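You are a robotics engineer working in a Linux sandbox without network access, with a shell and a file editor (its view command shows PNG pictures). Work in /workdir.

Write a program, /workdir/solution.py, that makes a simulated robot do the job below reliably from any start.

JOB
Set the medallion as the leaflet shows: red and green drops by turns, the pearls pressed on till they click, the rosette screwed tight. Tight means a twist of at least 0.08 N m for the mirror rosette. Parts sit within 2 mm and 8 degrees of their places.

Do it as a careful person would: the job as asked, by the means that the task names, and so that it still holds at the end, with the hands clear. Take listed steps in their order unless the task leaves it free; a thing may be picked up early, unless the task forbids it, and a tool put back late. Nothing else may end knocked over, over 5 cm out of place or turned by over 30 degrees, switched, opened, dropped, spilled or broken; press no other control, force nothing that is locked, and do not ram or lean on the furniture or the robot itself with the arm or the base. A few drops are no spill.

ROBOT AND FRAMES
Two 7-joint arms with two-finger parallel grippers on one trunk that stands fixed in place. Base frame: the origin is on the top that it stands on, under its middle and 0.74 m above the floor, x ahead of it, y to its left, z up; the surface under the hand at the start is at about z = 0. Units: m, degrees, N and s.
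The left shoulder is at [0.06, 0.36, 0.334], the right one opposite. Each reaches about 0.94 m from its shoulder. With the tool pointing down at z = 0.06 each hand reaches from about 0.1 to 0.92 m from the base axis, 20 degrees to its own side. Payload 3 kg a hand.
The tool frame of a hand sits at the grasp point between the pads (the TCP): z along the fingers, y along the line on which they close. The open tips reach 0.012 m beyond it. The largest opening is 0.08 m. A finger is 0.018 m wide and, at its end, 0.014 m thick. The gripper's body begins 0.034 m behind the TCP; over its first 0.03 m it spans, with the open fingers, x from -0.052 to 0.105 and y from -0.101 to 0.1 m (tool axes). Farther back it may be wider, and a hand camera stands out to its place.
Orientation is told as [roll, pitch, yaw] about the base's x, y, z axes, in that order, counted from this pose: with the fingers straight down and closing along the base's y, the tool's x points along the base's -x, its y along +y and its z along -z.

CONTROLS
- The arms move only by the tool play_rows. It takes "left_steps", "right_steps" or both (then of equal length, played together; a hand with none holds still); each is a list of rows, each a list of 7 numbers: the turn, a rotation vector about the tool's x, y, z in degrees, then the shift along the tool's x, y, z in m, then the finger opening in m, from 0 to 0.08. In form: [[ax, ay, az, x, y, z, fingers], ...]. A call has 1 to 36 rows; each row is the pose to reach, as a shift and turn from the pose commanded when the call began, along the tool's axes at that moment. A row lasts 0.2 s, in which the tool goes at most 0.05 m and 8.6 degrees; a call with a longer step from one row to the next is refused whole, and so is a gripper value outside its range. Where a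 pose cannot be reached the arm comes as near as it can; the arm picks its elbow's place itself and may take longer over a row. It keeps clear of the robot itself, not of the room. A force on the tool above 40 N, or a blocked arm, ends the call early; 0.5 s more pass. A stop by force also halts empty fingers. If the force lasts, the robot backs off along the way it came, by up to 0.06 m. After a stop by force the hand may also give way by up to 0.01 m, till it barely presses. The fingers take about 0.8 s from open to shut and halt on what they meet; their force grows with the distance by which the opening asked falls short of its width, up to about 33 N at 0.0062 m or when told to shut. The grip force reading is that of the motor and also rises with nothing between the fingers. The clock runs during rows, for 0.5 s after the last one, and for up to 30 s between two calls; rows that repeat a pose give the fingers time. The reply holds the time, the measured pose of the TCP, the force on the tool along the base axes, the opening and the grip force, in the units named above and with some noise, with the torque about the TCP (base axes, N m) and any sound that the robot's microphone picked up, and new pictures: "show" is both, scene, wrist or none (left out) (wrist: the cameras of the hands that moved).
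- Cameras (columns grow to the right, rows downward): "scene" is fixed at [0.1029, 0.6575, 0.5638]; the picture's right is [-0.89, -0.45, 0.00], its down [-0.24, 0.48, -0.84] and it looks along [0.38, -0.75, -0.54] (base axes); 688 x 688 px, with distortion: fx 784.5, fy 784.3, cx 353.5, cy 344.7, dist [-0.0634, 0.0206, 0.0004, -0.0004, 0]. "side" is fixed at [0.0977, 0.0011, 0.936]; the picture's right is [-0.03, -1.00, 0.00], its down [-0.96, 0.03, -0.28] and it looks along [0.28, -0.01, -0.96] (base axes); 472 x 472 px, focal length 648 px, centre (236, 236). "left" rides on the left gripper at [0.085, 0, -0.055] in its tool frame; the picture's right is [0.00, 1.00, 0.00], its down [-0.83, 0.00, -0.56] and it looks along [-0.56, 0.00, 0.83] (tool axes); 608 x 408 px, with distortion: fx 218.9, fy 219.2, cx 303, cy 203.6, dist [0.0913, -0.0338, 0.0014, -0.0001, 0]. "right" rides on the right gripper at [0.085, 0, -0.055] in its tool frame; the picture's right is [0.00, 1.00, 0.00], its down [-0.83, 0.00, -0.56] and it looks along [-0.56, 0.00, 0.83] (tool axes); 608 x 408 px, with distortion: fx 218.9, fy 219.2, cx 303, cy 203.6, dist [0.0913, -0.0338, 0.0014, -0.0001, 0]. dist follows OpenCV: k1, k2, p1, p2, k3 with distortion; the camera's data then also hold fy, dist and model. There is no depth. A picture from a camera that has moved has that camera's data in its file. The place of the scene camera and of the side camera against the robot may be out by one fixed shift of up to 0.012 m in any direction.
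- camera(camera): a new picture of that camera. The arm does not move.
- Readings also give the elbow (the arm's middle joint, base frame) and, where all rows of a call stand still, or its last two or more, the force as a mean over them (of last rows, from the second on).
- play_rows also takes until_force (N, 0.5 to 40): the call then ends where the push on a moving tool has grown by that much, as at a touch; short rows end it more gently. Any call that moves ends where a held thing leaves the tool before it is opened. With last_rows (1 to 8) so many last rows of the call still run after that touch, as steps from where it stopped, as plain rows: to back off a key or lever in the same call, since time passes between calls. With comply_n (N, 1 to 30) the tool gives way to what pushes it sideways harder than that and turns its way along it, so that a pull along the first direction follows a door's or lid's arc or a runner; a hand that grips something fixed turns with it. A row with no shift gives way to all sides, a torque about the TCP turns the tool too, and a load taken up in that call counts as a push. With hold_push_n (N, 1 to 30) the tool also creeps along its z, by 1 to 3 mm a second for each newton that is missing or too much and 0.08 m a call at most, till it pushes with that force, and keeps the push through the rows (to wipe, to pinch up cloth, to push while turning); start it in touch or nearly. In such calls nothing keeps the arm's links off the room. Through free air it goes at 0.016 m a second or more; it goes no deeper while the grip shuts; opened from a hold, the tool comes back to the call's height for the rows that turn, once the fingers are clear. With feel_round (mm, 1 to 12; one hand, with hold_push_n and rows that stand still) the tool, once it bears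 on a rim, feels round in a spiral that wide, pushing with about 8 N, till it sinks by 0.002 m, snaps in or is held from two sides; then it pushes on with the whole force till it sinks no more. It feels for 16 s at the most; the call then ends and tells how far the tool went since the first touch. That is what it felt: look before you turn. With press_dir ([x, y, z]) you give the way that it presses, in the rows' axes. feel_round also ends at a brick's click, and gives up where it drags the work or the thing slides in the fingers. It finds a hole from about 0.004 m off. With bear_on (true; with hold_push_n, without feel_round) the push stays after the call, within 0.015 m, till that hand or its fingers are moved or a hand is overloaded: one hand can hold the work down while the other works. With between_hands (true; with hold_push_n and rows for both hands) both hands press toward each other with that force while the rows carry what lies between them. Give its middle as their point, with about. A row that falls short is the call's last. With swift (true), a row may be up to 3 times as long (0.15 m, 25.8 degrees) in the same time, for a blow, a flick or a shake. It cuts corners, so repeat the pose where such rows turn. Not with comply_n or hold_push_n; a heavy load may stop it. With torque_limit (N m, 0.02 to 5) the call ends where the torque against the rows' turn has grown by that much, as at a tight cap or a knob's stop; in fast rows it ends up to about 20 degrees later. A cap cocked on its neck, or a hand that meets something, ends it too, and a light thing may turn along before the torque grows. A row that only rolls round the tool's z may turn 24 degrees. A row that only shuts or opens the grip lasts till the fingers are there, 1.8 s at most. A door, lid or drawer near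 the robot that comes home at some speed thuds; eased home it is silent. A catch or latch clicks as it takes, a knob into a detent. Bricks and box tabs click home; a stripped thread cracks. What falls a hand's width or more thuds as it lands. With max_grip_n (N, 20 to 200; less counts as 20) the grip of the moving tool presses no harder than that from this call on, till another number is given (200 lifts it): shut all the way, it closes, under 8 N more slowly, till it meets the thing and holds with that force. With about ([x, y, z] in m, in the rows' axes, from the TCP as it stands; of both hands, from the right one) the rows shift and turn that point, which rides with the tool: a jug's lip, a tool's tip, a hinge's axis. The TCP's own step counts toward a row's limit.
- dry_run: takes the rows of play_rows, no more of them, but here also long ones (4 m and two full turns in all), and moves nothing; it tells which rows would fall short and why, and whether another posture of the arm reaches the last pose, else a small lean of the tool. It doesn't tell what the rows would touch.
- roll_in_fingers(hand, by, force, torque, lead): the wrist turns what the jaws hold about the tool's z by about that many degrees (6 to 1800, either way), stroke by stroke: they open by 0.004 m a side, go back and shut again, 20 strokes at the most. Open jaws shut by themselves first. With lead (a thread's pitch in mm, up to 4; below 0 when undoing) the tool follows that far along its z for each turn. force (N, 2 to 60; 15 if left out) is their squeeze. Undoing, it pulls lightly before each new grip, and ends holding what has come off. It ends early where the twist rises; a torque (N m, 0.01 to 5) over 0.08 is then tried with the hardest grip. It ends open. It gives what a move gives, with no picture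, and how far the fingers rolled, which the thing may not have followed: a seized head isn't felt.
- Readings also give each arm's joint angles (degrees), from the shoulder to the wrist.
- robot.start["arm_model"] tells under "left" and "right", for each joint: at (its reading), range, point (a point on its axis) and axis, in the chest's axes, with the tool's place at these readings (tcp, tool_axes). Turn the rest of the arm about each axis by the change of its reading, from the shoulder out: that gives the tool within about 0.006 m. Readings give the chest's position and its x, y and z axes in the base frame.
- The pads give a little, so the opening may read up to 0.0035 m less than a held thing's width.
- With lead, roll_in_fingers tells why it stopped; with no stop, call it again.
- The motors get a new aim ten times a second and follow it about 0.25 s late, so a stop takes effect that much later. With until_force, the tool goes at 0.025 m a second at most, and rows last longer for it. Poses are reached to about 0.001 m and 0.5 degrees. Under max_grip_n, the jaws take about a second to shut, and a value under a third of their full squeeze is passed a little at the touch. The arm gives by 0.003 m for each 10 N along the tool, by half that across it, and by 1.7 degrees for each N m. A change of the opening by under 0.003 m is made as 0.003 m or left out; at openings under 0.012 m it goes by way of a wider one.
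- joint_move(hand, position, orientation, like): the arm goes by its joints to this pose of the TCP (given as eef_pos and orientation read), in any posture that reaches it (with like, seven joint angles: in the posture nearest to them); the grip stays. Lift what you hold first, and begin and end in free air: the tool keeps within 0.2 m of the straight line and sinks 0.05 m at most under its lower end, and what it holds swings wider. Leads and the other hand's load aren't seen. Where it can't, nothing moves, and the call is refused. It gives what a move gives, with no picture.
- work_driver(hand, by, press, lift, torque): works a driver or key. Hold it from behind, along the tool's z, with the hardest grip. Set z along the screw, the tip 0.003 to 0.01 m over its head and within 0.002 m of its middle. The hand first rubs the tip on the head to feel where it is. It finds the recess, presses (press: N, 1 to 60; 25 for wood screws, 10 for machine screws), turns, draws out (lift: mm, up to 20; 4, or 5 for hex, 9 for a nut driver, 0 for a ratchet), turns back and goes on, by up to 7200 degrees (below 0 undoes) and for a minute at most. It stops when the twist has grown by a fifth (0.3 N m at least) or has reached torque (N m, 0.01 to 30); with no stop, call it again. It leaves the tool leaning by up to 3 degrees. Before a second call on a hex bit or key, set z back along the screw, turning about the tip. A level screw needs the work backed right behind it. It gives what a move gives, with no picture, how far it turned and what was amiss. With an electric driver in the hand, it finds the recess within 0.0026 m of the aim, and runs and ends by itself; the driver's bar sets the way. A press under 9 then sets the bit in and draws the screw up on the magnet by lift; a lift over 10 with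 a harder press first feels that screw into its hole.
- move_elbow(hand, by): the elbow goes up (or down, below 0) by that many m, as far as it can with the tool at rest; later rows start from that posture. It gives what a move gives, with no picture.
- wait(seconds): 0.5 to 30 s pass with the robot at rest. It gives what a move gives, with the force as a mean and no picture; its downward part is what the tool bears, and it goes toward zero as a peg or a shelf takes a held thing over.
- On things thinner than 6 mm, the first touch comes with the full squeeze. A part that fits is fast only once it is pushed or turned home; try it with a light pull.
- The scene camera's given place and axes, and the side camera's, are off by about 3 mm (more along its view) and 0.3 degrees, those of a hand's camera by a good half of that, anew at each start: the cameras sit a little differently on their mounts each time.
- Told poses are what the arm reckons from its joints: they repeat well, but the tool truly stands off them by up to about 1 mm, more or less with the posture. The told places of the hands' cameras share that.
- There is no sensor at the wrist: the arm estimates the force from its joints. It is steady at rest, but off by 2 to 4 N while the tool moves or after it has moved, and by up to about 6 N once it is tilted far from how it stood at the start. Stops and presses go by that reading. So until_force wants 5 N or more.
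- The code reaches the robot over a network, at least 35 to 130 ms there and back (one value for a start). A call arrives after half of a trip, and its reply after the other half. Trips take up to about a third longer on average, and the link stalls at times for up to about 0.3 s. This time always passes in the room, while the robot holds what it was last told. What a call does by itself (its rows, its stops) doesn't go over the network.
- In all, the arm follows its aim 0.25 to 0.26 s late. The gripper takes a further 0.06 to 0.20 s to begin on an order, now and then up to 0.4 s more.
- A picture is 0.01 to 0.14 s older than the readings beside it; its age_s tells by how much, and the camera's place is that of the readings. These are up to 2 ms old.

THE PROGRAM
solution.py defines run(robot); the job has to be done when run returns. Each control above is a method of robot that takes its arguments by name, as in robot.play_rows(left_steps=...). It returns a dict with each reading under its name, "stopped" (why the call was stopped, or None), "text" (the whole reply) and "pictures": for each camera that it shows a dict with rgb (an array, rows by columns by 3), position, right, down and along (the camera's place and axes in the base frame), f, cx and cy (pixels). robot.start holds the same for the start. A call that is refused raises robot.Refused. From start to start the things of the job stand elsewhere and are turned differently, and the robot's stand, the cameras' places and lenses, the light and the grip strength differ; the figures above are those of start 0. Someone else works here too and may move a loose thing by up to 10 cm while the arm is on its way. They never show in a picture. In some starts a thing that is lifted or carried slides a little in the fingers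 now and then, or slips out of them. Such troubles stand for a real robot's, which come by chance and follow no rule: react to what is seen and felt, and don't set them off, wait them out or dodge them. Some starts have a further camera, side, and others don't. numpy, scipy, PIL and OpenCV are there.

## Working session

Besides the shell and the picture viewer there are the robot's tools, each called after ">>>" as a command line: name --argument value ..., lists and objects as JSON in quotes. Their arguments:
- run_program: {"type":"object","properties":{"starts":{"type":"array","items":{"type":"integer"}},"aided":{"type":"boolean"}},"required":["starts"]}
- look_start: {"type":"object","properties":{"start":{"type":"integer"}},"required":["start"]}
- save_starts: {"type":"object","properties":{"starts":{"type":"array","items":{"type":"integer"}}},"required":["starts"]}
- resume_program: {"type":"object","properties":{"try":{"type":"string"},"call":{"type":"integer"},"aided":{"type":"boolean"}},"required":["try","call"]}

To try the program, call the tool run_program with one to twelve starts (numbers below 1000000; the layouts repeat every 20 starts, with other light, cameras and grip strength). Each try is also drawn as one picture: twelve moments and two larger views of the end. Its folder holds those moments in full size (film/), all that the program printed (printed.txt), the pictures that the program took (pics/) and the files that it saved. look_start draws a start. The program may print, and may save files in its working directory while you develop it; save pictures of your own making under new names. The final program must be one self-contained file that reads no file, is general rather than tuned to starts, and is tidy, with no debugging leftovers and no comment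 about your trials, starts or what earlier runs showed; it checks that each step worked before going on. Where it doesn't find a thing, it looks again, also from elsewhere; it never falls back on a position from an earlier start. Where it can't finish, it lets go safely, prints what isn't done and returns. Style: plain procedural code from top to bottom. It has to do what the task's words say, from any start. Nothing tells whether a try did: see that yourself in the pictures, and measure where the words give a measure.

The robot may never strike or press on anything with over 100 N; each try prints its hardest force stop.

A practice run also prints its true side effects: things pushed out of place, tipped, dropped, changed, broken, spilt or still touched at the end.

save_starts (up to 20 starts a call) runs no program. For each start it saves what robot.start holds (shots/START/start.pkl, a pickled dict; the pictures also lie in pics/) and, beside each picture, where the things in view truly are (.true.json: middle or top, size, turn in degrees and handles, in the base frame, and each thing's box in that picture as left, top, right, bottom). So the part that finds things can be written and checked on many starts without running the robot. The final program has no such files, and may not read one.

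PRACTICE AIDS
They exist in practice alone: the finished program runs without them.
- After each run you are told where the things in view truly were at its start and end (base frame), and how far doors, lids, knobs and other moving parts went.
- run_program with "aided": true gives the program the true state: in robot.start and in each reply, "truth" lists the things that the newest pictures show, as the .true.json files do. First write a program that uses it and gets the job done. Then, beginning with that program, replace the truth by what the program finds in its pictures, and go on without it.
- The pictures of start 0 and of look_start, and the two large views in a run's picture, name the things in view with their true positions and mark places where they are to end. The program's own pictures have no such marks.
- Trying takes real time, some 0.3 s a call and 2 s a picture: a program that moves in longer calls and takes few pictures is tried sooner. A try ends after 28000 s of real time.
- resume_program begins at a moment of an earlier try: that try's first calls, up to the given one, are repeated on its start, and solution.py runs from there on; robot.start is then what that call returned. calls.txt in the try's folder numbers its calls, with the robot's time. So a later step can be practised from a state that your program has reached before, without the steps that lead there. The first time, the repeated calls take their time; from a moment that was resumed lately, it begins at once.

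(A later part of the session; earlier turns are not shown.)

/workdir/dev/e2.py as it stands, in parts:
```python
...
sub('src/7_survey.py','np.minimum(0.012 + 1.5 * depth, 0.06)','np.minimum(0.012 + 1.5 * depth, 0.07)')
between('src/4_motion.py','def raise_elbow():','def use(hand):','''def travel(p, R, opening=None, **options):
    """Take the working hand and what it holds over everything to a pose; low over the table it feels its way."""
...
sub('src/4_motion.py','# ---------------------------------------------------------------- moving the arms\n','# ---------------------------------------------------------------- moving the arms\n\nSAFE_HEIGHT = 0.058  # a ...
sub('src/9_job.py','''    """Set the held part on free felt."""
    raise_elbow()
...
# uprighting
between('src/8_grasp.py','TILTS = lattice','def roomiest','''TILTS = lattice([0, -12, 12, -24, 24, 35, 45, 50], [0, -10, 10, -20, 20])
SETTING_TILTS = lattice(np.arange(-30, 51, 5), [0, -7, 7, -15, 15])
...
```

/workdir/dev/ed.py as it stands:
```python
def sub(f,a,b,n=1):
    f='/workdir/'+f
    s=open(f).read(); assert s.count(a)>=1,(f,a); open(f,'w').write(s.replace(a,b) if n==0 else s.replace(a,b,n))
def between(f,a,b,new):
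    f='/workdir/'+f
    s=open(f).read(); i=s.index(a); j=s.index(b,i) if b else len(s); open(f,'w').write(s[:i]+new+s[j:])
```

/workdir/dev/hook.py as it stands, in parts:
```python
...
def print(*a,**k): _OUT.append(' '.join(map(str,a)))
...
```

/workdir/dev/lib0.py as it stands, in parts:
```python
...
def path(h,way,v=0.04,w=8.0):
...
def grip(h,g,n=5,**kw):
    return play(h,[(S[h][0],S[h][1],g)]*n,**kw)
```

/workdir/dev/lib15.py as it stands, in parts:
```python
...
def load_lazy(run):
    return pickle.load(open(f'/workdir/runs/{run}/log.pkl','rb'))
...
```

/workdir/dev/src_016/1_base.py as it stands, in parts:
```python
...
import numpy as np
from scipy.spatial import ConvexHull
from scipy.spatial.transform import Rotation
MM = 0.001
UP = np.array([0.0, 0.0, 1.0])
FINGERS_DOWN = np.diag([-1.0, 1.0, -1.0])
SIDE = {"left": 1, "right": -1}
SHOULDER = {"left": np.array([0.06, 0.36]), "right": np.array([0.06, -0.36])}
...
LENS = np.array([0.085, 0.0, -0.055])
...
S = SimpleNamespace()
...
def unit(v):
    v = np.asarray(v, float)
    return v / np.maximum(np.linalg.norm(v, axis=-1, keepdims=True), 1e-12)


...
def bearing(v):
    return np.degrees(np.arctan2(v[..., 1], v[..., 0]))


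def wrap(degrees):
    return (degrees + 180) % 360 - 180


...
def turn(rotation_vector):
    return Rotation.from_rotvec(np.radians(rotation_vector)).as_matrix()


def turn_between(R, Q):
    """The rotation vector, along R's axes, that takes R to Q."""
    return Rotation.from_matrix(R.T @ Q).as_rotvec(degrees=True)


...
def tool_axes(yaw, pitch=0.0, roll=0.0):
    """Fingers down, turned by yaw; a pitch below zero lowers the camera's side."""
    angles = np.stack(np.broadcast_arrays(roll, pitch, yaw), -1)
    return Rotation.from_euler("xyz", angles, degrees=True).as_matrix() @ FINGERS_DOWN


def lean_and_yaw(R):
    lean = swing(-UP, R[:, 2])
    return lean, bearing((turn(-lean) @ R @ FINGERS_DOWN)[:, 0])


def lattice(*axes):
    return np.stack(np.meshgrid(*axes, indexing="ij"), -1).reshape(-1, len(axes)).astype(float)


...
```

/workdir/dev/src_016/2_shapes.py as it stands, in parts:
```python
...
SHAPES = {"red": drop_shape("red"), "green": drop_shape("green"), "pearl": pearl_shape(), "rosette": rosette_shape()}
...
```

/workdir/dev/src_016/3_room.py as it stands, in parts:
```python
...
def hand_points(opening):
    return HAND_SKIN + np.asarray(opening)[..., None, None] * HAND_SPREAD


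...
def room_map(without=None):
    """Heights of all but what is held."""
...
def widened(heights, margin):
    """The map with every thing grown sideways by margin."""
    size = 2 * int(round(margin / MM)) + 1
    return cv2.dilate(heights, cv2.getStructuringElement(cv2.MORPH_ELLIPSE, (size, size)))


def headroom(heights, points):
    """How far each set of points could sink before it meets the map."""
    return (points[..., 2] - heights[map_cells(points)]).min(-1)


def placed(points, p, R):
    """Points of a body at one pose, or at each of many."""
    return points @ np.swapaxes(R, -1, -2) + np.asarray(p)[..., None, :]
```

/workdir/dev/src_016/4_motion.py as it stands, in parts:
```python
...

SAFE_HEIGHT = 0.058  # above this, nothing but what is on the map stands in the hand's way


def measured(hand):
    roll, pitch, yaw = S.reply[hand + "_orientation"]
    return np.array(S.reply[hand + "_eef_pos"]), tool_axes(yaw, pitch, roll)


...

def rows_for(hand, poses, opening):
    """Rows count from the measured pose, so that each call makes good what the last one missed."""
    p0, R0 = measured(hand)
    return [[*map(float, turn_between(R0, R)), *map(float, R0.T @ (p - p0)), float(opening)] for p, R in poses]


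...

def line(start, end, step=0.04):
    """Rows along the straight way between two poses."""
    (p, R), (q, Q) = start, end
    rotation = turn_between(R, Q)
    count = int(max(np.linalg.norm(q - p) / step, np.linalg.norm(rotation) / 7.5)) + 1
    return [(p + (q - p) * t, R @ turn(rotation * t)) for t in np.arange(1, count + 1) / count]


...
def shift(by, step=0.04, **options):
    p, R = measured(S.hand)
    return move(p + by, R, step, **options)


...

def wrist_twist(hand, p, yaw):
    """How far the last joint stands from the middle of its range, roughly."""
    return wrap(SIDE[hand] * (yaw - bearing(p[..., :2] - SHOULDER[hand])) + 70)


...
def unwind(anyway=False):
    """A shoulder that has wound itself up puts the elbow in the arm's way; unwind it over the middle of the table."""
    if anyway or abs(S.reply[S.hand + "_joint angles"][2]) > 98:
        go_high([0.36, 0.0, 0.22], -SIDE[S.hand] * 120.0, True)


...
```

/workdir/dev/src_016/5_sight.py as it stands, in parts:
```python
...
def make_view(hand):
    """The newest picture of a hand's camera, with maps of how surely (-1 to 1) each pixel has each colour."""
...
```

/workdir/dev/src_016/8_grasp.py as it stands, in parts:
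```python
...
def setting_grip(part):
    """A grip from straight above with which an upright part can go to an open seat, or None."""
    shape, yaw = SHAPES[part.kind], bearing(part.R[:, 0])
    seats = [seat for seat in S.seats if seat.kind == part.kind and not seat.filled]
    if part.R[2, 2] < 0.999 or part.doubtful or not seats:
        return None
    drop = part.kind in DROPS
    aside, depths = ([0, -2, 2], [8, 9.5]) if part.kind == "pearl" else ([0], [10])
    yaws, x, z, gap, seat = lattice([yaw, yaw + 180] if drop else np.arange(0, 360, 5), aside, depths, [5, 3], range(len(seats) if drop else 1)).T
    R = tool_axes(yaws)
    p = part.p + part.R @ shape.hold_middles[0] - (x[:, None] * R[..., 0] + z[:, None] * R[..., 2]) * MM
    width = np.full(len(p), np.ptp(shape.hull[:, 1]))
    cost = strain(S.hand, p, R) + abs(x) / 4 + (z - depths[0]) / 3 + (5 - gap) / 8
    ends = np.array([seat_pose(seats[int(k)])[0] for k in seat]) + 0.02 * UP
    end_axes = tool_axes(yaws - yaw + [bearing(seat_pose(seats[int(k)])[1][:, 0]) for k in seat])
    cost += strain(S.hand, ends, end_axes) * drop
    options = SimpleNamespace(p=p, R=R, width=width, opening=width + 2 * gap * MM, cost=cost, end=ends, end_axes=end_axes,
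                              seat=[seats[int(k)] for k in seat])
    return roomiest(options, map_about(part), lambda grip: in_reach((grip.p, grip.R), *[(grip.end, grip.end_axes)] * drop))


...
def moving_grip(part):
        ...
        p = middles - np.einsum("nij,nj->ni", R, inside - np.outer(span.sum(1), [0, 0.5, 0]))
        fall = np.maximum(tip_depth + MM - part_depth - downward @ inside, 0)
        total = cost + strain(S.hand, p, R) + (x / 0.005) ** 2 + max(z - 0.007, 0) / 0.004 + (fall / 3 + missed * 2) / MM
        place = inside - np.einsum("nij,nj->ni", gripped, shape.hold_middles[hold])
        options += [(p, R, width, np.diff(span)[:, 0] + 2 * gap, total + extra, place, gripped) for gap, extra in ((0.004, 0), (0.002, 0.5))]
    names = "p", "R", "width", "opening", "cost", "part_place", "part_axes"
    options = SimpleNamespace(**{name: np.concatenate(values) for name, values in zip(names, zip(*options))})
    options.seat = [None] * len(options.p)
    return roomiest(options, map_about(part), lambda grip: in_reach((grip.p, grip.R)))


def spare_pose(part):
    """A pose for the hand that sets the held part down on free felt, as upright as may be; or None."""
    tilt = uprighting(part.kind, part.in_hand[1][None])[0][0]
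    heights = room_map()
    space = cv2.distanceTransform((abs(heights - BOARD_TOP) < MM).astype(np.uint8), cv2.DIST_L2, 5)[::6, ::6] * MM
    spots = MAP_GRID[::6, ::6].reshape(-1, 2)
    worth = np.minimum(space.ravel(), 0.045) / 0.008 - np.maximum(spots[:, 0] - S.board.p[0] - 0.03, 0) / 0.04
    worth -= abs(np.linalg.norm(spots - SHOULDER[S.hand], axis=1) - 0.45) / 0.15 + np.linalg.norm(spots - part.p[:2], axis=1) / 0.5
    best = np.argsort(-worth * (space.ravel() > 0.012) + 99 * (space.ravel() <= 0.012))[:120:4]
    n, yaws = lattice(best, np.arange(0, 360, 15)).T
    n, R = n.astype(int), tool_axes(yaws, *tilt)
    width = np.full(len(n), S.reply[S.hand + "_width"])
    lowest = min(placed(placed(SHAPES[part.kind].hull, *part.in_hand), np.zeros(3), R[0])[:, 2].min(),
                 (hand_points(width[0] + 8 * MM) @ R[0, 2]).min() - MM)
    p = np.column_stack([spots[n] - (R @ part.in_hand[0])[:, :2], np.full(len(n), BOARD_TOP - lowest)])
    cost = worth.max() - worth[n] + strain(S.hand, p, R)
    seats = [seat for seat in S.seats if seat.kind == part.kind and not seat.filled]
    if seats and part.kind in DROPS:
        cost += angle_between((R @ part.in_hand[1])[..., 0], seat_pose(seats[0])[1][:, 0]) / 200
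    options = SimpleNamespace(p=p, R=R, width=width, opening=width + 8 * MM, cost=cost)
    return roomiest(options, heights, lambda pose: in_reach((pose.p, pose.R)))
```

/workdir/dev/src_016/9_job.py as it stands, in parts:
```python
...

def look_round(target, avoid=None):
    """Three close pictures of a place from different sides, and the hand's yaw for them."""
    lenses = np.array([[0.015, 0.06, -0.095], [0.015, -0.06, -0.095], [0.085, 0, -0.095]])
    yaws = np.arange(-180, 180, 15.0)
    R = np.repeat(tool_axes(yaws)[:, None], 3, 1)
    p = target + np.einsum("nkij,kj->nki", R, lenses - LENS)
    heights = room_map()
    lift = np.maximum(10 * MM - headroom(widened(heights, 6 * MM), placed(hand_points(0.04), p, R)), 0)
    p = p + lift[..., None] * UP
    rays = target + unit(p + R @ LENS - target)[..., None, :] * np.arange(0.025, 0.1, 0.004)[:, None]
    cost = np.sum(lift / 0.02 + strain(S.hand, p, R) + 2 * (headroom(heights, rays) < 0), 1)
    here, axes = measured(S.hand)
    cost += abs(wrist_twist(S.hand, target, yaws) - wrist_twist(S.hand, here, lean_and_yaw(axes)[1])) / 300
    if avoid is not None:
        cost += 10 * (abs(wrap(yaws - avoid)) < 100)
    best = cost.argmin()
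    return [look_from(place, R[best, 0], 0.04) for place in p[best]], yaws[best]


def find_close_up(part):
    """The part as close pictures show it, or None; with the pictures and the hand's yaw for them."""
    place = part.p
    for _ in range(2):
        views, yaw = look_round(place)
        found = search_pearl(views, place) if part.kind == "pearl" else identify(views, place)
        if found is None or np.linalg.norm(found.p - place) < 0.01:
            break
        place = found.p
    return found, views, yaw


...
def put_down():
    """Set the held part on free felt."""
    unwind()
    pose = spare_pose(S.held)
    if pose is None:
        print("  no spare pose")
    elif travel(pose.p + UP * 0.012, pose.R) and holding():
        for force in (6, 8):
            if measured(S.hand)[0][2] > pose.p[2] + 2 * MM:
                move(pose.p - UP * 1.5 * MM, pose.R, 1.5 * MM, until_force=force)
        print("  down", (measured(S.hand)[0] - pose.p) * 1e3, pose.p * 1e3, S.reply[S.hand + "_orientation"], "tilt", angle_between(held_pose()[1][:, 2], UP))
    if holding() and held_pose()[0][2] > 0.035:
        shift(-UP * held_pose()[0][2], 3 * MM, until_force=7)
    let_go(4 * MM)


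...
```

```bash
cd /workdir && python - <<'E'
import sys; sys.path.insert(0,'dev')
from ed import *
sub('src/1_base.py','from scipy.spatial import ConvexHull','from scipy.optimize import least_squares\nfrom scipy.spatial import ConvexHull')
between('src/4_motion.py','def wrist_twist',None,'''def wrist_twist(p, yaw):
    """How far the last joint stands from the middle of its range when the elbow is up and the fingers point down."""
    return wrap(SIDE[S.hand] * (yaw - bearing(p[..., :2] - SHOULDER[S.hand])) + 45)


def strain(p, R):
    """How awkward poses are for the working arm: by the twist of its wrist, by its reach and by nearness to the robot."""
    twist = abs(wrist_twist(p, bearing(R[..., 1]) - 90))
    stretch = abs(np.linalg.norm((p - 0.2 * R[..., 2])[..., :2] - SHOULDER[S.hand], axis=-1) - 0.54)
    tips = placed(np.array([[0, 0, 0], [0.1, 0, -0.06], [0, 0.1, -0.06], [0, -0.1, -0.06], [0, 0, -0.25]]), p, R)
    gap = np.linalg.norm(tips[..., None, :2] - [SHOULDER["left"], SHOULDER["right"], [0, 0]], axis=-1).min((-1, -2))
    return (twist / 400 + np.maximum(twist - 125, 0) / 15 + np.maximum(stretch - 0.21, 0) / 0.05
            + np.maximum(stretch - 0.245, 0) / 0.004 + np.maximum(0.135 - gap, 0) / 0.005)


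def arm_pose(joints):
    """Where the working arm's tool stands at one set of joint angles, or at each of many."""
    model = S.robot.start["arm_model"][S.hand]
    p, R = np.array(S.robot.start["chest position"]), Rotation.identity()
    for axis, point, change in zip(model["axis"], np.array(model["point"]), np.transpose(joints - model["at"])):
        Q = Rotation.from_rotvec(np.multiply.outer(change, axis), degrees=True)
        p, R = p + R.apply(point - Q.apply(point)), R * Q
    return p + R.apply(model["tcp"]), R.as_matrix() @ np.transpose(model["tool_axes"])


def posture(p, R):
    """Joint angles that reach a pose with the elbow as nearly straight up as may be; None if there are none."""
    def misses(joints):
        q, Q = arm_pose(joints)
        return np.concatenate([(q - p) / MM, 3 * turn_between(R, Q), (joints - plain) * [0, 0, 0.02, 0, 0.004, 0, 0.002]])

    low, high = np.transpose(S.robot.start["arm_model"][S.hand]["range"]) + [[3], [-3]]
    low[2], high[2] = -40, 40
    plain = [-SIDE[S.hand] * bearing(p[:2] - SHOULDER[S.hand]), 10, 0, 130, 0, 40, wrist_twist(p, lean_and_yaw(R)[1]) - 45]
    fit = least_squares(misses, np.clip(plain, low + 1, high - 1), bounds=(low, high), ftol=1e-3, max_nfev=60)
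    return fit.x if np.linalg.norm(fit.fun[:6]) < 1 else None


def cruise_pose(p, R, points, height):
    """The place over this one at which the points on the hand clear a height, drawn in or out to where the arm
    reaches; and its posture, or None.
    """
    p = p + UP * max(height - placed(points, p, R)[:, 2].min(), 0)
    outward = np.append(p[:2] - SHOULDER[S.hand], 0)
    for step in (0, 0.02, 0.04):
        place = p + unit(outward) * step * np.sign(0.5 - np.linalg.norm(outward))
        joints = posture(place, R)
        if joints is not None:
            return place, joints
    return p, None


def in_reach(p, R):
    """Whether the working arm can come down on this pose without meeting the robot."""
    if posture(p, R) is None or cruise_pose(p, R, hand_points(0.04), CRUISE_HEIGHTS[0])[1] is None:
        return False
    text = S.robot.dry_run(**{S.hand + "_steps": rows_for([(p, R)])})["text"]
    return "short" not in text or "another posture" in text


def route(start, end, points, heights):
    """Rows from pose to pose: up, over whatever stands between, and straight down."""
    (p, R), (q, Q) = start, end
    (lean0, yaw0), (lean1, yaw1) = lean_and_yaw(R), lean_and_yaw(Q)
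    spin = wrap(yaw1 - yaw0)
    if abs(spin) > 30:
        sweep = wrap(bearing(q[:2] - SHOULDER[S.hand]) - bearing(p[:2] - SHOULDER[S.hand]))
        spin = sweep + SIDE[S.hand] * (wrist_twist(q, yaw1) - wrist_twist(p, yaw0))
    count = int(max(np.linalg.norm(q - p) / 0.01, (abs(spin) + np.linalg.norm(lean1 - lean0)) / 1.8)) // 4 * 4 + 4
    t = np.linspace(0, 1, count + 1)[:, None]
    places = p + (q - p) * t
    axes = turn(lean0 + (lean1 - lean0) * t) @ turn(UP * (yaw0 + spin * t)) @ FINGERS_DOWN
    lowest = places[:, 2] - headroom(heights, placed(points, places, axes)) + 8 * MM
    way = [start]
    for k in range(0, count + 1, 4):
        way.append((np.append(places[k, :2], max(places[k, 2], lowest[max(k - 4, 0):k + 5].max())), axes[k]))
    way.append(end)
    moves = [(a, b) for a, b in zip(way, way[1:]) if np.linalg.norm(a[0] - b[0]) + np.abs(a[1] - b[1]).max() > 1e-6]
    return [row for a, b in moves for row in line(a, b, 0.042)] or [end]


def swing_over(p, R, points, heights):
    """Lift the hand and go by the joints to over a pose. Rows would let the elbow wander; this keeps it up."""
    grown = widened(heights, 0.01)
    for height in CRUISE_HEIGHTS:
        here, axes = measured(S.hand)
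        goal, joints = cruise_pose(p, R, points, height)
        if joints is None:
            print("    NO POSTURE", p, R)
            return
        if placed(points, here, axes)[:, 2].min() < height - 0.01:
            play(route((here, axes), (cruise_pose(here, axes, points, height)[0], axes), points, heights))
        way = arm_pose(np.linspace(S.reply[S.hand + "_joint angles"], joints, 40))
        if headroom(grown, placed(points, *way)).min() > 0.02 and way[0][:, 2].max() < max(here[2] + 0.015, CEILING):
            angles = Rotation.from_matrix(R @ FINGERS_DOWN).as_euler("xyz", degrees=True)
            try:
                S.reply = S.robot.joint_move(hand=S.hand, position=goal.tolist(), orientation=angles.tolist(), like=joints.tolist())
                if abs(joints - S.reply[S.hand + "_joint angles"]).max() > 12:
                    print("    OTHER POSTURE", joints, S.reply[S.hand + "_joint angles"])
                return
            except S.robot.Refused as why:
                print("    JOINTS REFUSED", why, goal, joints, S.reply[S.hand + "_joint angles"])
        else:
            print("    NOT CLEAR", height, headroom(grown, placed(points, *way)).min(), way[0][:, 2].max())


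def travel(p, R, opening=None, **options):
    """Take the working hand and what it holds over everything to a pose; low over the table it feels its way."""
    opening = S.opening[S.hand] if opening is None else opening
    points = hand_points(max(opening, S.reply[S.hand + "_width"]))
    if S.held is not None:
        points = np.vstack([points, placed(SHAPES[S.held.kind].hull, *S.held.in_hand)])
    heights = np.maximum(widened(room_map(), 6 * MM), SAFE_HEIGHT - 8 * MM)
    here, axes = measured(S.hand)
    if np.linalg.norm((p - here)[:2]) > 0.14 or np.linalg.norm(turn_between(axes, R)) > 25 or abs(S.reply[S.hand + "_joint angles"][2]) > 50:
        swing_over(p, R, points, heights)
    rise = max(SAFE_HEIGHT - placed(points, p, R)[:, 2].min(), 0)
    rows = route(measured(S.hand), (p + UP * rise, R), points, heights)
    if rise < 3 * MM:
        return play(rows + [(p, R)], opening, **options)
    if play(rows, opening) and play(line(measured(S.hand), (p, R), 5 * MM) + [(p, R)], until_force=12, **options):
        return True
    if S.reply["stopped"]:
        shift(UP * 0.015)
    return False


def park():
    """Put the working hand aside, well over the table."""
    travel(np.array([0.39, SIDE[S.hand] * 0.5, 0.24]), tool_axes(-SIDE[S.hand] * 60))


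def use(hand):
    if hand != S.hand:
        park()
        S.hand = hand


def look_from(p, R, opening=None):
    """The working hand's picture from this pose, or from as near to it as the hand gets."""
    if not travel(p, R, opening, show="wrist"):
        play([measured(S.hand)] * 2, show="wrist")
    return make_view(S.hand)
''')
sub('src/4_motion.py','''stands in the hand's way
''','''stands in the hand's way
CEILING = 0.29  # above this, the wrist may meet what hangs on the wall
CRUISE_HEIGHTS = (0.1, 0.15, 0.2)
''')
between('src/4_motion.py','def rows_for','def line(','''def rows_for(poses):
    """Rows count from the measured pose, so that each call makes good what the last one missed."""
    p0, R0 = measured(S.hand)
    return [[*map(float, turn_between(R0, R)), *map(float, R0.T @ (p - p0)), float(S.opening[S.hand])] for p, R in poses]


def play(poses, opening=None, **options):
    """Play the poses as rows of the working hand. True if it got to the last one."""
    if opening is not None:
        S.opening[S.hand] = np.clip(opening, 0, 0.08)
    for first in range(0, len(poses), 36):
        batch = poses[first:first + 36]
        S.reply = S.robot.play_rows(**{S.hand + "_steps": rows_for(batch)}, **options)
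        S.snaps += "snap" in S.reply["text"] or "click" in S.reply["text"]
        p, R = measured(S.hand)
        missed = np.linalg.norm(p - batch[-1][0]) > 12 * MM or np.linalg.norm(turn_between(R, batch[-1][1])) > 3
        if S.reply["stopped"] or "short" in S.reply["text"] or missed:
            return False
    return True


''')
for f in ('src/8_grasp.py','src/9_job.py'):
    s=open(f).read().replace('strain(S.hand, ','strain(').replace('wrist_twist(S.hand, ','wrist_twist(').replace('    unwind()\n','')
    s=s.replace('in_reach((grip.p, grip.R), *[(grip.end, grip.end_axes)] * drop)','in_reach(grip.p, grip.R) and (not drop or in_reach(grip.end, grip.end_axes))')
    s=s.replace('in_reach((grip.p, grip.R))','in_reach(grip.p, grip.R)').replace('in_reach((pose.p, pose.R))','in_reach(pose.p, pose.R)')
    open(f,'w').write(s)
between('src/9_job.py','def look_round','def find_close_up','''def look_round(target, avoid=None):
    """Three close pictures of a place from different sides, and the hand's yaw for them."""
    lenses = np.array([[0.015, 0.06, -0.095], [0.015, -0.06, -0.095], [0.085, 0, -0.095]])
    yaws, pitches, rolls = lattice(np.arange(-180, 180, 15), [0, -15, 15, 30], [0, -15, 15]).T
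    R = np.repeat(tool_axes(yaws, pitches, rolls)[:, None], 3, 1)
    p = target + np.einsum("nkij,kj->nki", R, lenses - LENS)
    heights = room_map()
    lift = np.maximum(10 * MM - headroom(widened(heights, 6 * MM), placed(hand_points(0.04), p, R)), 0)
    p = p + lift[..., None] * UP
    rays = target + unit(p + R @ LENS - target)[..., None, :] * np.arange(0.025, 0.1, 0.004)[:, None]
    cost = np.sum(lift / 0.02 + strain(p, R) + 2 * (headroom(heights, rays) < 0), 1) + (abs(pitches) + abs(rolls)) / 5
    here, axes = measured(S.hand)
    cost += abs(wrist_twist(target, yaws) - wrist_twist(here, lean_and_yaw(axes)[1])) / 300
    if avoid is not None:
        cost += 10 * (abs(wrap(yaws - avoid)) < 100)
    best = cost.argmin()
    return [look_from(place, R[best, 0], 0.04) for place in p[best]], yaws[best]


''')
E
cat > dev/t36.py <<'E'
exec(open('/workdir/dev/lib15.py').read())
n=0;bad=0;errs=[];t0=time.time()
for run in ['016_start101','016_start104','012_start97']:
    L=load_lazy(run); S.robot=SimpleNamespace(start=L[0][3]); seen=set()
    for t,nn,kw,r in L[1:]:
        if 'left_eef_pos' not in r: continue
        S.reply=r
        for h in SIDE:
            S.hand=h; p,R=measured(h); key=(h,*(p*30).round(),*(np.array(r[h+'_orientation'])/20).round())
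            if key in seen: continue
            seen.add(key); j=np.array(r[h+'_joint angles']); q,Q=arm_pose(j); errs.append([np.linalg.norm(q-p)*1e3,np.linalg.norm(turn_between(R,Q))])
            g=posture(p,R); n+=1
            if g is None or abs(g[2])>12: bad+=g is None; print(h[0],(p*1e3).round(),np.round(r[h+'_orientation']),j.round(),None if g is None else g.round(),round(float(strain(p,R)),1))
print(n,bad,np.max(errs,0),(time.time()-t0)/n)
E
python dev/t36.py 2>&1 | tail -50
```

```text
l [286. -86.  38.] [  0. -25. -30.] [106.  36. -43. 143. -37. -13.  80.] None 0.2
l [280. -82.  42.] [  0. -25. -30.] [109.  36. -46. 144. -36. -13.  79.] None 0.2
r [ 323. -244.   70.] [ 0.  0. 45.] [-57. -20. 101. 168.  70.  21. -69.] None 2.7
l [304. 206.  70.] [ -0.   0. -60.] [-61.   4.  85. 174. -28.   7.  -9.] None 2.3
l [304. 205.  85.] [ -0.   0. -60.] [-86.  11. 104. 172. -46.  15.   2.] None 2.3
l [254. 136.  70.] [   0.   -0. -165.] [ -34.    2.   78.  173.  -16.    7. -106.] None 0.8
l [239. 194.  70.] [   0.    0. -165.] [ 160.   44.  -83.  174.   90.   43. -176.] None 14.6
l [267. 170. 119.] [   0.   -0. -150.] [-92.  26. 118. 174. -52.  30. -74.] None 4.7
l [307. 211.  71.] [  -0.    0. -165.] [ -70.    3.   92.  174.  -30.    7. -114.] None 2.9
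r [ 328. -294.   70.] [-0. -0. 30.] [116.   6. -88. 174.  47.   8. -48.] None 6.2
r [ 296. -298.   69.] [ 0. -0. 74.] [ 131.   44.  -83.  174.   90.   44. -114.] None 14.3
r [ 276. -213.  116.] [ -0.   0. 140.] [ -22.  -62.   85.  174.   82.   63. -155.] None 10.2
r [ 276. -213.  117.] [  0.  -0. 140.] [ -22.  -62.   85.  174.   82.   63. -155.] None 9.9
r [ 297. -206.   69.] [  0.  -0. 150.] [ -37.  -59.  100.  167.   92.   58. -172.] None 4.1
r [ 328. -293.   70.] [  0.  -0. 150.] [ -55.  -54.   99.  168.   91.   53. -191.] None 6.0
r [ 328. -289.   71.] [ 0. 12. 90.] [ 57.  -2. -46. 171. -48.  18. -33.] None 2.0
r [282.  40.  47.] [ -0. -30.  75.] [  89.   24.  -22.  138.  137.   16. -139.] None 0.1
r [282.  40.  35.] [ -0. -30.  75.] [  89.   26.  -22.  138.  139.   16. -140.] None 0.1
r [279.  31.  53.] [ -0. -30.  75.] [  89.   22.  -22.  140.  137.   15. -140.] None 0.1
r [ 313. -275.   70.] [-0.  0. 30.] [124.  10. -87. 174.  59.  12. -52.] None 8.3
r [ 292. -284.   69.] [ 0. -0. 66.] [ 134.   44.  -83.  174.   90.   44. -103.] None 14.5
r [ 261. -199.   70.] [  0.   0. 165.] [ 152.   44.  -83.  172.   89.   44. -181.] None 11.0
r [ 313. -275.   70.] [ -0.   0. 165.] [ 130.   45.  -82.  170.   88.   45. -201.] None 8.5
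r [ 312. -274.   69.] [-0.  0. 90.] [ 130.   46.  -81.  170.   89.   45. -126.] None 8.7
r [ 313. -274.   53.] [-0.  0. 90.] [ 125.   46.  -75.  168.   93.   44. -129.] None 8.3
r [ 495. -128.   39.] [   0.   45. -180.] [  18.   25.   11.  138. -134.   34.  -22.] None 0.3
r [ 506. -129.   28.] [ -0.  45. 180.] [  18.   28.   11.  136. -136.   35.  -22.] None 0.3
631 27 [1.29 0.24] 0.018846746858817463
```

```bash
cd /workdir && wc -l src/*.py && cat src/1_base.py && cat src/4_motion.py
```

```text
   82 src/1_base.py
  116 src/2_shapes.py
   81 src/3_room.py
  205 src/4_motion.py
  192 src/5_sight.py
  188 src/6_parts.py
  175 src/7_survey.py
  159 src/8_grasp.py
  490 src/9_job.py
 1688 total
"""Set the medallion: three red drops, three green drops, six pearls, then the rosette.

Units are metres, degrees and newtons; places are in the base frame unless said otherwise.
A pose is a place p and a matrix R whose columns are the axes.
"""
from types import SimpleNamespace

import cv2
import numpy as np
from scipy.optimize import least_squares
from scipy.spatial import ConvexHull
from scipy.spatial.transform import Rotation

MM = 0.001
UP = np.array([0.0, 0.0, 1.0])
FINGERS_DOWN = np.diag([-1.0, 1.0, -1.0])
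SIDE = {"left": 1, "right": -1}
SHOULDER = {"left": np.array([0.06, 0.36]), "right": np.array([0.06, -0.36])}
DROPS = ("red", "green")
LENS = np.array([0.085, 0.0, -0.055])

# What is known of the robot and the room; run() fills it.
S = SimpleNamespace()


# ---------------------------------------------------------------- geometry

def unit(v):
    v = np.asarray(v, float)
    return v / np.maximum(np.linalg.norm(v, axis=-1, keepdims=True), 1e-12)


def heading(degrees):
    a = np.radians(degrees)
    return np.stack([np.cos(a), np.sin(a), 0 * a], -1)


def bearing(v):
    return np.degrees(np.arctan2(v[..., 1], v[..., 0]))


def wrap(degrees):
    return (degrees + 180) % 360 - 180


def angle_between(a, b):
    return np.degrees(np.arccos(np.clip(np.sum(unit(a) * unit(b), -1), -1, 1)))


def turn(rotation_vector):
    return Rotation.from_rotvec(np.radians(rotation_vector)).as_matrix()


def turn_between(R, Q):
    """The rotation vector, along R's axes, that takes R to Q."""
    return Rotation.from_matrix(R.T @ Q).as_rotvec(degrees=True)


def swing(a, b):
    """The shortest rotation vector that takes direction a to direction b."""
    return unit(np.cross(a, b)) * angle_between(a, b)[..., None]


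def tool_axes(yaw, pitch=0.0, roll=0.0):
    """Fingers down, turned by yaw; a pitch below zero lowers the camera's side."""
    angles = np.stack(np.broadcast_arrays(roll, pitch, yaw), -1)
    return Rotation.from_euler("xyz", angles, degrees=True).as_matrix() @ FINGERS_DOWN


def lean_and_yaw(R):
    lean = swing(-UP, R[:, 2])
    return lean, bearing((turn(-lean) @ R @ FINGERS_DOWN)[:, 0])


def lattice(*axes):
    return np.stack(np.meshgrid(*axes, indexing="ij"), -1).reshape(-1, len(axes)).astype(float)


def box_skin(low, high, step):
    """Points on the faces of a box."""
    points = lattice(*[np.linspace(a, b, int(np.ceil((b - a) / step)) + 1) for a, b in zip(low, high)])
    return points[(np.isclose(points, low) | np.isclose(points, high)).any(1)]


# ---------------------------------------------------------------- moving the arms

SAFE_HEIGHT = 0.058  # above this, nothing but what is on the map stands in the hand's way
CEILING = 0.29  # above this, the wrist may meet what hangs on the wall
CRUISE_HEIGHTS = (0.1, 0.15, 0.2)


def measured(hand):
    roll, pitch, yaw = S.reply[hand + "_orientation"]
    return np.array(S.reply[hand + "_eef_pos"]), tool_axes(yaw, pitch, roll)


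def held_pose():
    (p, R), (q, Q) = measured(S.hand), S.held.in_hand
    return p + R @ q, R @ Q


def rows_for(poses):
    """Rows count from the measured pose, so that each call makes good what the last one missed."""
    p0, R0 = measured(S.hand)
    return [[*map(float, turn_between(R0, R)), *map(float, R0.T @ (p - p0)), float(S.opening[S.hand])] for p, R in poses]


def play(poses, opening=None, **options):
    """Play the poses as rows of the working hand. True if it got to the last one."""
    if opening is not None:
        S.opening[S.hand] = np.clip(opening, 0, 0.08)
    for first in range(0, len(poses), 36):
        batch = poses[first:first + 36]
        S.reply = S.robot.play_rows(**{S.hand + "_steps": rows_for(batch)}, **options)
        S.snaps += "snap" in S.reply["text"] or "click" in S.reply["text"]
        p, R = measured(S.hand)
        missed = np.linalg.norm(p - batch[-1][0]) > 12 * MM or np.linalg.norm(turn_between(R, batch[-1][1])) > 3
        if S.reply["stopped"] or "short" in S.reply["text"] or missed:
            return False
    return True


def line(start, end, step=0.04):
    """Rows along the straight way between two poses."""
    (p, R), (q, Q) = start, end
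    rotation = turn_between(R, Q)
    count = int(max(np.linalg.norm(q - p) / step, np.linalg.norm(rotation) / 7.5)) + 1
    return [(p + (q - p) * t, R @ turn(rotation * t)) for t in np.arange(1, count + 1) / count]


def move(p, R, step=0.04, **options):
    return play(line(measured(S.hand), (p, R), step), **options)


def shift(by, step=0.04, **options):
    p, R = measured(S.hand)
    return move(p + by, R, step, **options)


def set_fingers(opening, **options):
    play([measured(S.hand)], opening, **options)
    return S.reply[S.hand + "_width"]


def wrist_twist(p, yaw):
    """How far the last joint stands from the middle of its range when the elbow is up and the fingers point down."""
    return wrap(SIDE[S.hand] * (yaw - bearing(p[..., :2] - SHOULDER[S.hand])) + 45)


def strain(p, R):
    """How awkward poses are for the working arm: by the twist of its wrist, by its reach and by nearness to the robot."""
    twist = abs(wrist_twist(p, bearing(R[..., 1]) - 90))
    stretch = abs(np.linalg.norm((p - 0.2 * R[..., 2])[..., :2] - SHOULDER[S.hand], axis=-1) - 0.54)
    tips = placed(np.array([[0, 0, 0], [0.1, 0, -0.06], [0, 0.1, -0.06], [0, -0.1, -0.06], [0, 0, -0.25]]), p, R)
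    gap = np.linalg.norm(tips[..., None, :2] - [SHOULDER["left"], SHOULDER["right"], [0, 0]], axis=-1).min((-1, -2))
    return (twist / 400 + np.maximum(twist - 125, 0) / 15 + np.maximum(stretch - 0.21, 0) / 0.05
            + np.maximum(stretch - 0.245, 0) / 0.004 + np.maximum(0.135 - gap, 0) / 0.005)


def arm_pose(joints):
    """Where the working arm's tool stands at one set of joint angles, or at each of many."""
    model = S.robot.start["arm_model"][S.hand]
    p, R = np.array(S.robot.start["chest position"]), Rotation.identity()
    for axis, point, change in zip(model["axis"], np.array(model["point"]), np.transpose(joints - model["at"])):
        Q = Rotation.from_rotvec(np.multiply.outer(change, axis), degrees=True)
        p, R = p + R.apply(point - Q.apply(point)), R * Q
    return p + R.apply(model["tcp"]), R.as_matrix() @ np.transpose(model["tool_axes"])


def posture(p, R):
    """Joint angles that reach a pose with the elbow as nearly straight up as may be; None if there are none."""
    def misses(joints):
        q, Q = arm_pose(joints)
        return np.concatenate([(q - p) / MM, 3 * turn_between(R, Q), (joints - plain) * [0, 0, 0.02, 0, 0.004, 0, 0.002]])

    low, high = np.transpose(S.robot.start["arm_model"][S.hand]["range"]) + [[3], [-3]]
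    low[2], high[2] = -40, 40
    plain = [-SIDE[S.hand] * bearing(p[:2] - SHOULDER[S.hand]), 10, 0, 130, 0, 40, wrist_twist(p, lean_and_yaw(R)[1]) - 45]
    fit = least_squares(misses, np.clip(plain, low + 1, high - 1), bounds=(low, high), ftol=1e-3, max_nfev=60)
    return fit.x if np.linalg.norm(fit.fun[:6]) < 1 else None


def cruise_pose(p, R, points, height):
    """The place over this one at which the points on the hand clear a height, drawn in or out to where the arm
    reaches; and its posture, or None.
    """
    p = p + UP * max(height - placed(points, p, R)[:, 2].min(), 0)
    outward = np.append(p[:2] - SHOULDER[S.hand], 0)
    for step in (0, 0.02, 0.04):
        place = p + unit(outward) * step * np.sign(0.5 - np.linalg.norm(outward))
        joints = posture(place, R)
        if joints is not None:
            return place, joints
    return p, None


def in_reach(p, R):
    """Whether the working arm can come down on this pose without meeting the robot."""
    if posture(p, R) is None or cruise_pose(p, R, hand_points(0.04), CRUISE_HEIGHTS[0])[1] is None:
        return False
    text = S.robot.dry_run(**{S.hand + "_steps": rows_for([(p, R)])})["text"]
    return "short" not in text or "another posture" in text


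def route(start, end, points, heights):
    """Rows from pose to pose: up, over whatever stands between, and straight down."""
    (p, R), (q, Q) = start, end
    (lean0, yaw0), (lean1, yaw1) = lean_and_yaw(R), lean_and_yaw(Q)
    spin = wrap(yaw1 - yaw0)
    if abs(spin) > 30:
        sweep = wrap(bearing(q[:2] - SHOULDER[S.hand]) - bearing(p[:2] - SHOULDER[S.hand]))
        spin = sweep + SIDE[S.hand] * (wrist_twist(q, yaw1) - wrist_twist(p, yaw0))
    count = int(max(np.linalg.norm(q - p) / 0.01, (abs(spin) + np.linalg.norm(lean1 - lean0)) / 1.8)) // 4 * 4 + 4
    t = np.linspace(0, 1, count + 1)[:, None]
    places = p + (q - p) * t
    axes = turn(lean0 + (lean1 - lean0) * t) @ turn(UP * (yaw0 + spin * t)) @ FINGERS_DOWN
    lowest = places[:, 2] - headroom(heights, placed(points, places, axes)) + 8 * MM
    way = [start]
    for k in range(0, count + 1, 4):
        way.append((np.append(places[k, :2], max(places[k, 2], lowest[max(k - 4, 0):k + 5].max())), axes[k]))
    way.append(end)
    moves = [(a, b) for a, b in zip(way, way[1:]) if np.linalg.norm(a[0] - b[0]) + np.abs(a[1] - b[1]).max() > 1e-6]
    return [row for a, b in moves for row in line(a, b, 0.042)] or [end]


def swing_over(p, R, points, heights):
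    """Lift the hand and go by the joints to over a pose. Rows would let the elbow wander; this keeps it up."""
    grown = widened(heights, 0.01)
    for height in CRUISE_HEIGHTS:
        here, axes = measured(S.hand)
        goal, joints = cruise_pose(p, R, points, height)
        if joints is None:
            print("    NO POSTURE", p, R)
            return
        if placed(points, here, axes)[:, 2].min() < height - 0.01:
            play(route((here, axes), (cruise_pose(here, axes, points, height)[0], axes), points, heights))
        way = arm_pose(np.linspace(S.reply[S.hand + "_joint angles"], joints, 40))
        if headroom(grown, placed(points, *way)).min() > 0.02 and way[0][:, 2].max() < max(here[2] + 0.015, CEILING):
            angles = Rotation.from_matrix(R @ FINGERS_DOWN).as_euler("xyz", degrees=True)
            try:
                S.reply = S.robot.joint_move(hand=S.hand, position=goal.tolist(), orientation=angles.tolist(), like=joints.tolist())
                if abs(joints - S.reply[S.hand + "_joint angles"]).max() > 12:
                    print("    OTHER POSTURE", joints, S.reply[S.hand + "_joint angles"])
                return
            except S.robot.Refused as why:
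                print("    JOINTS REFUSED", why, goal, joints, S.reply[S.hand + "_joint angles"])
        else:
            print("    NOT CLEAR", height, headroom(grown, placed(points, *way)).min(), way[0][:, 2].max())


def travel(p, R, opening=None, **options):
    """Take the working hand and what it holds over everything to a pose; low over the table it feels its way."""
    opening = S.opening[S.hand] if opening is None else opening
    points = hand_points(max(opening, S.reply[S.hand + "_width"]))
    if S.held is not None:
        points = np.vstack([points, placed(SHAPES[S.held.kind].hull, *S.held.in_hand)])
    heights = np.maximum(widened(room_map(), 6 * MM), SAFE_HEIGHT - 8 * MM)
    here, axes = measured(S.hand)
    if np.linalg.norm((p - here)[:2]) > 0.14 or np.linalg.norm(turn_between(axes, R)) > 25 or abs(S.reply[S.hand + "_joint angles"][2]) > 50:
        swing_over(p, R, points, heights)
    rise = max(SAFE_HEIGHT - placed(points, p, R)[:, 2].min(), 0)
    rows = route(measured(S.hand), (p + UP * rise, R), points, heights)
    if rise < 3 * MM:
        return play(rows + [(p, R)], opening, **options)
    if play(rows, opening) and play(line(measured(S.hand), (p, R), 5 * MM) + [(p, R)], until_force=12, **options):
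        return True
    if S.reply["stopped"]:
        shift(UP * 0.015)
    return False


def park():
    """Put the working hand aside, well over the table."""
    travel(np.array([0.39, SIDE[S.hand] * 0.5, 0.24]), tool_axes(-SIDE[S.hand] * 60))


def use(hand):
    if hand != S.hand:
        park()
        S.hand = hand


def look_from(p, R, opening=None):
    """The working hand's picture from this pose, or from as near to it as the hand gets."""
    if not travel(p, R, opening, show="wrist"):
        play([measured(S.hand)] * 2, show="wrist")
    return make_view(S.hand)
```

```bash
cd /workdir && cat dev/t36.py && cat dev/hook.py dev/main.py dev/build.sh dev/log.sh
```

```text
exec(open('/workdir/dev/lib15.py').read())
n=0;bad=0;errs=[];t0=time.time()
for run in ['016_start101','016_start104','012_start97']:
    L=load_lazy(run); S.robot=SimpleNamespace(start=L[0][3]); seen=set()
    for t,nn,kw,r in L[1:]:
        if 'left_eef_pos' not in r: continue
        S.reply=r
        for h in SIDE:
            S.hand=h; p,R=measured(h); key=(h,*(p*30).round(),*(np.array(r[h+'_orientation'])/20).round())
            if key in seen: continue
            seen.add(key); j=np.array(r[h+'_joint angles']); q,Q=arm_pose(j); errs.append([np.linalg.norm(q-p)*1e3,np.linalg.norm(turn_between(R,Q))])
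            g=posture(p,R); n+=1
            if g is None or abs(g[2])>12: bad+=g is None; print(h[0],(p*1e3).round(),np.round(r[h+'_orientation']),j.round(),None if g is None else g.round(),round(float(strain(p,R)),1))
print(n,bad,np.max(errs,0),(time.time()-t0)/n)


# ---- dev hook: logs every call
import pickle as _pk, time as _tm, builtins as _bi
LOG=[]; TAG=['']; _OUT=[]
def print(*a,**k): _OUT.append(' '.join(map(str,a)))
class _Spy:
    def __init__(s,r): s.r=r; s.start=r.start; s.Refused=r.Refused; LOG.append(('start','start',{},r.start))
    def __getattr__(s,n):
        f=getattr(s.r,n)
        def g(**kw):
            t=_tm.time(); r=f(**kw); r['real']=_tm.time()-t
            LOG.append((TAG[0],n,{k:v for k,v in kw.items() if not k.endswith('steps')},r))
            ex=[l for l in r['text'].split('\n') if l and ('short' in l or not l.startswith(('left','right','chest','t:','every row','stops so far'))) and n!='camera' and not l.endswith('.png')]
            ex=[l.replace('the force on the tool changed by as much as was asked; the commanded pose now lies on the row\'s line, as far along as the tool got','touch') for l in ex]
            if ex: print('      >>',len(LOG)-1,n,' / '.join(ex)[:330])
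            return r
        return g
def _dump():
    out=[]
    for tag,n,kw,r in LOG:
        r=dict(r)
        if r.get('pictures'):
            r['pictures']={c:dict(p,rgb=cv2.imencode('.png',p['rgb'])[1]) for c,p in r['pictures'].items()}
        out.append((tag,n,kw,r))
    _pk.dump(out,open('log.pkl','wb'))
    open('out.txt','w').write('\n'.join(_OUT)+'\n')
import traceback as _tb
np.set_printoptions(precision=1,suppress=True,linewidth=200)
_run=run
def run(robot):
    try: _run(_Spy(robot))
    except Exception: print(_tb.format_exc())
    finally:
        _dump(); _bi.print('\n'.join(l for l in _OUT if l.startswith(('END','Traceback')) or 'leant' in l or 'blocked' in l)[-600:])
cd /workdir; cat src/*.py dev/hook.py dev/main.py > solution.py; python -c "import solution"
# brief log of a run: bash dev/log.sh 010_start65 [width] [from-time]
grep -v '>> [0-9]* [a-z_]* hardest press[^/]*$\|in hand\|touch$\|heard: snap$' /workdir/runs/$1/out.txt | awk -v t=${3:-0} '/^==/{on=($2>=t)} on||t==0' | sed -E 's/([0-9]\.[0-9]{2})[0-9]+/\1/g; s/ +/ /g; s/\(1 is at the shoulder\)//; s/another posture of the arm reaches the last pose/AP/; s/out of reach, approached as far as the arm can/OOR/; s/\.0([],])/\1/g' | cut -c1-${2:-200}
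```

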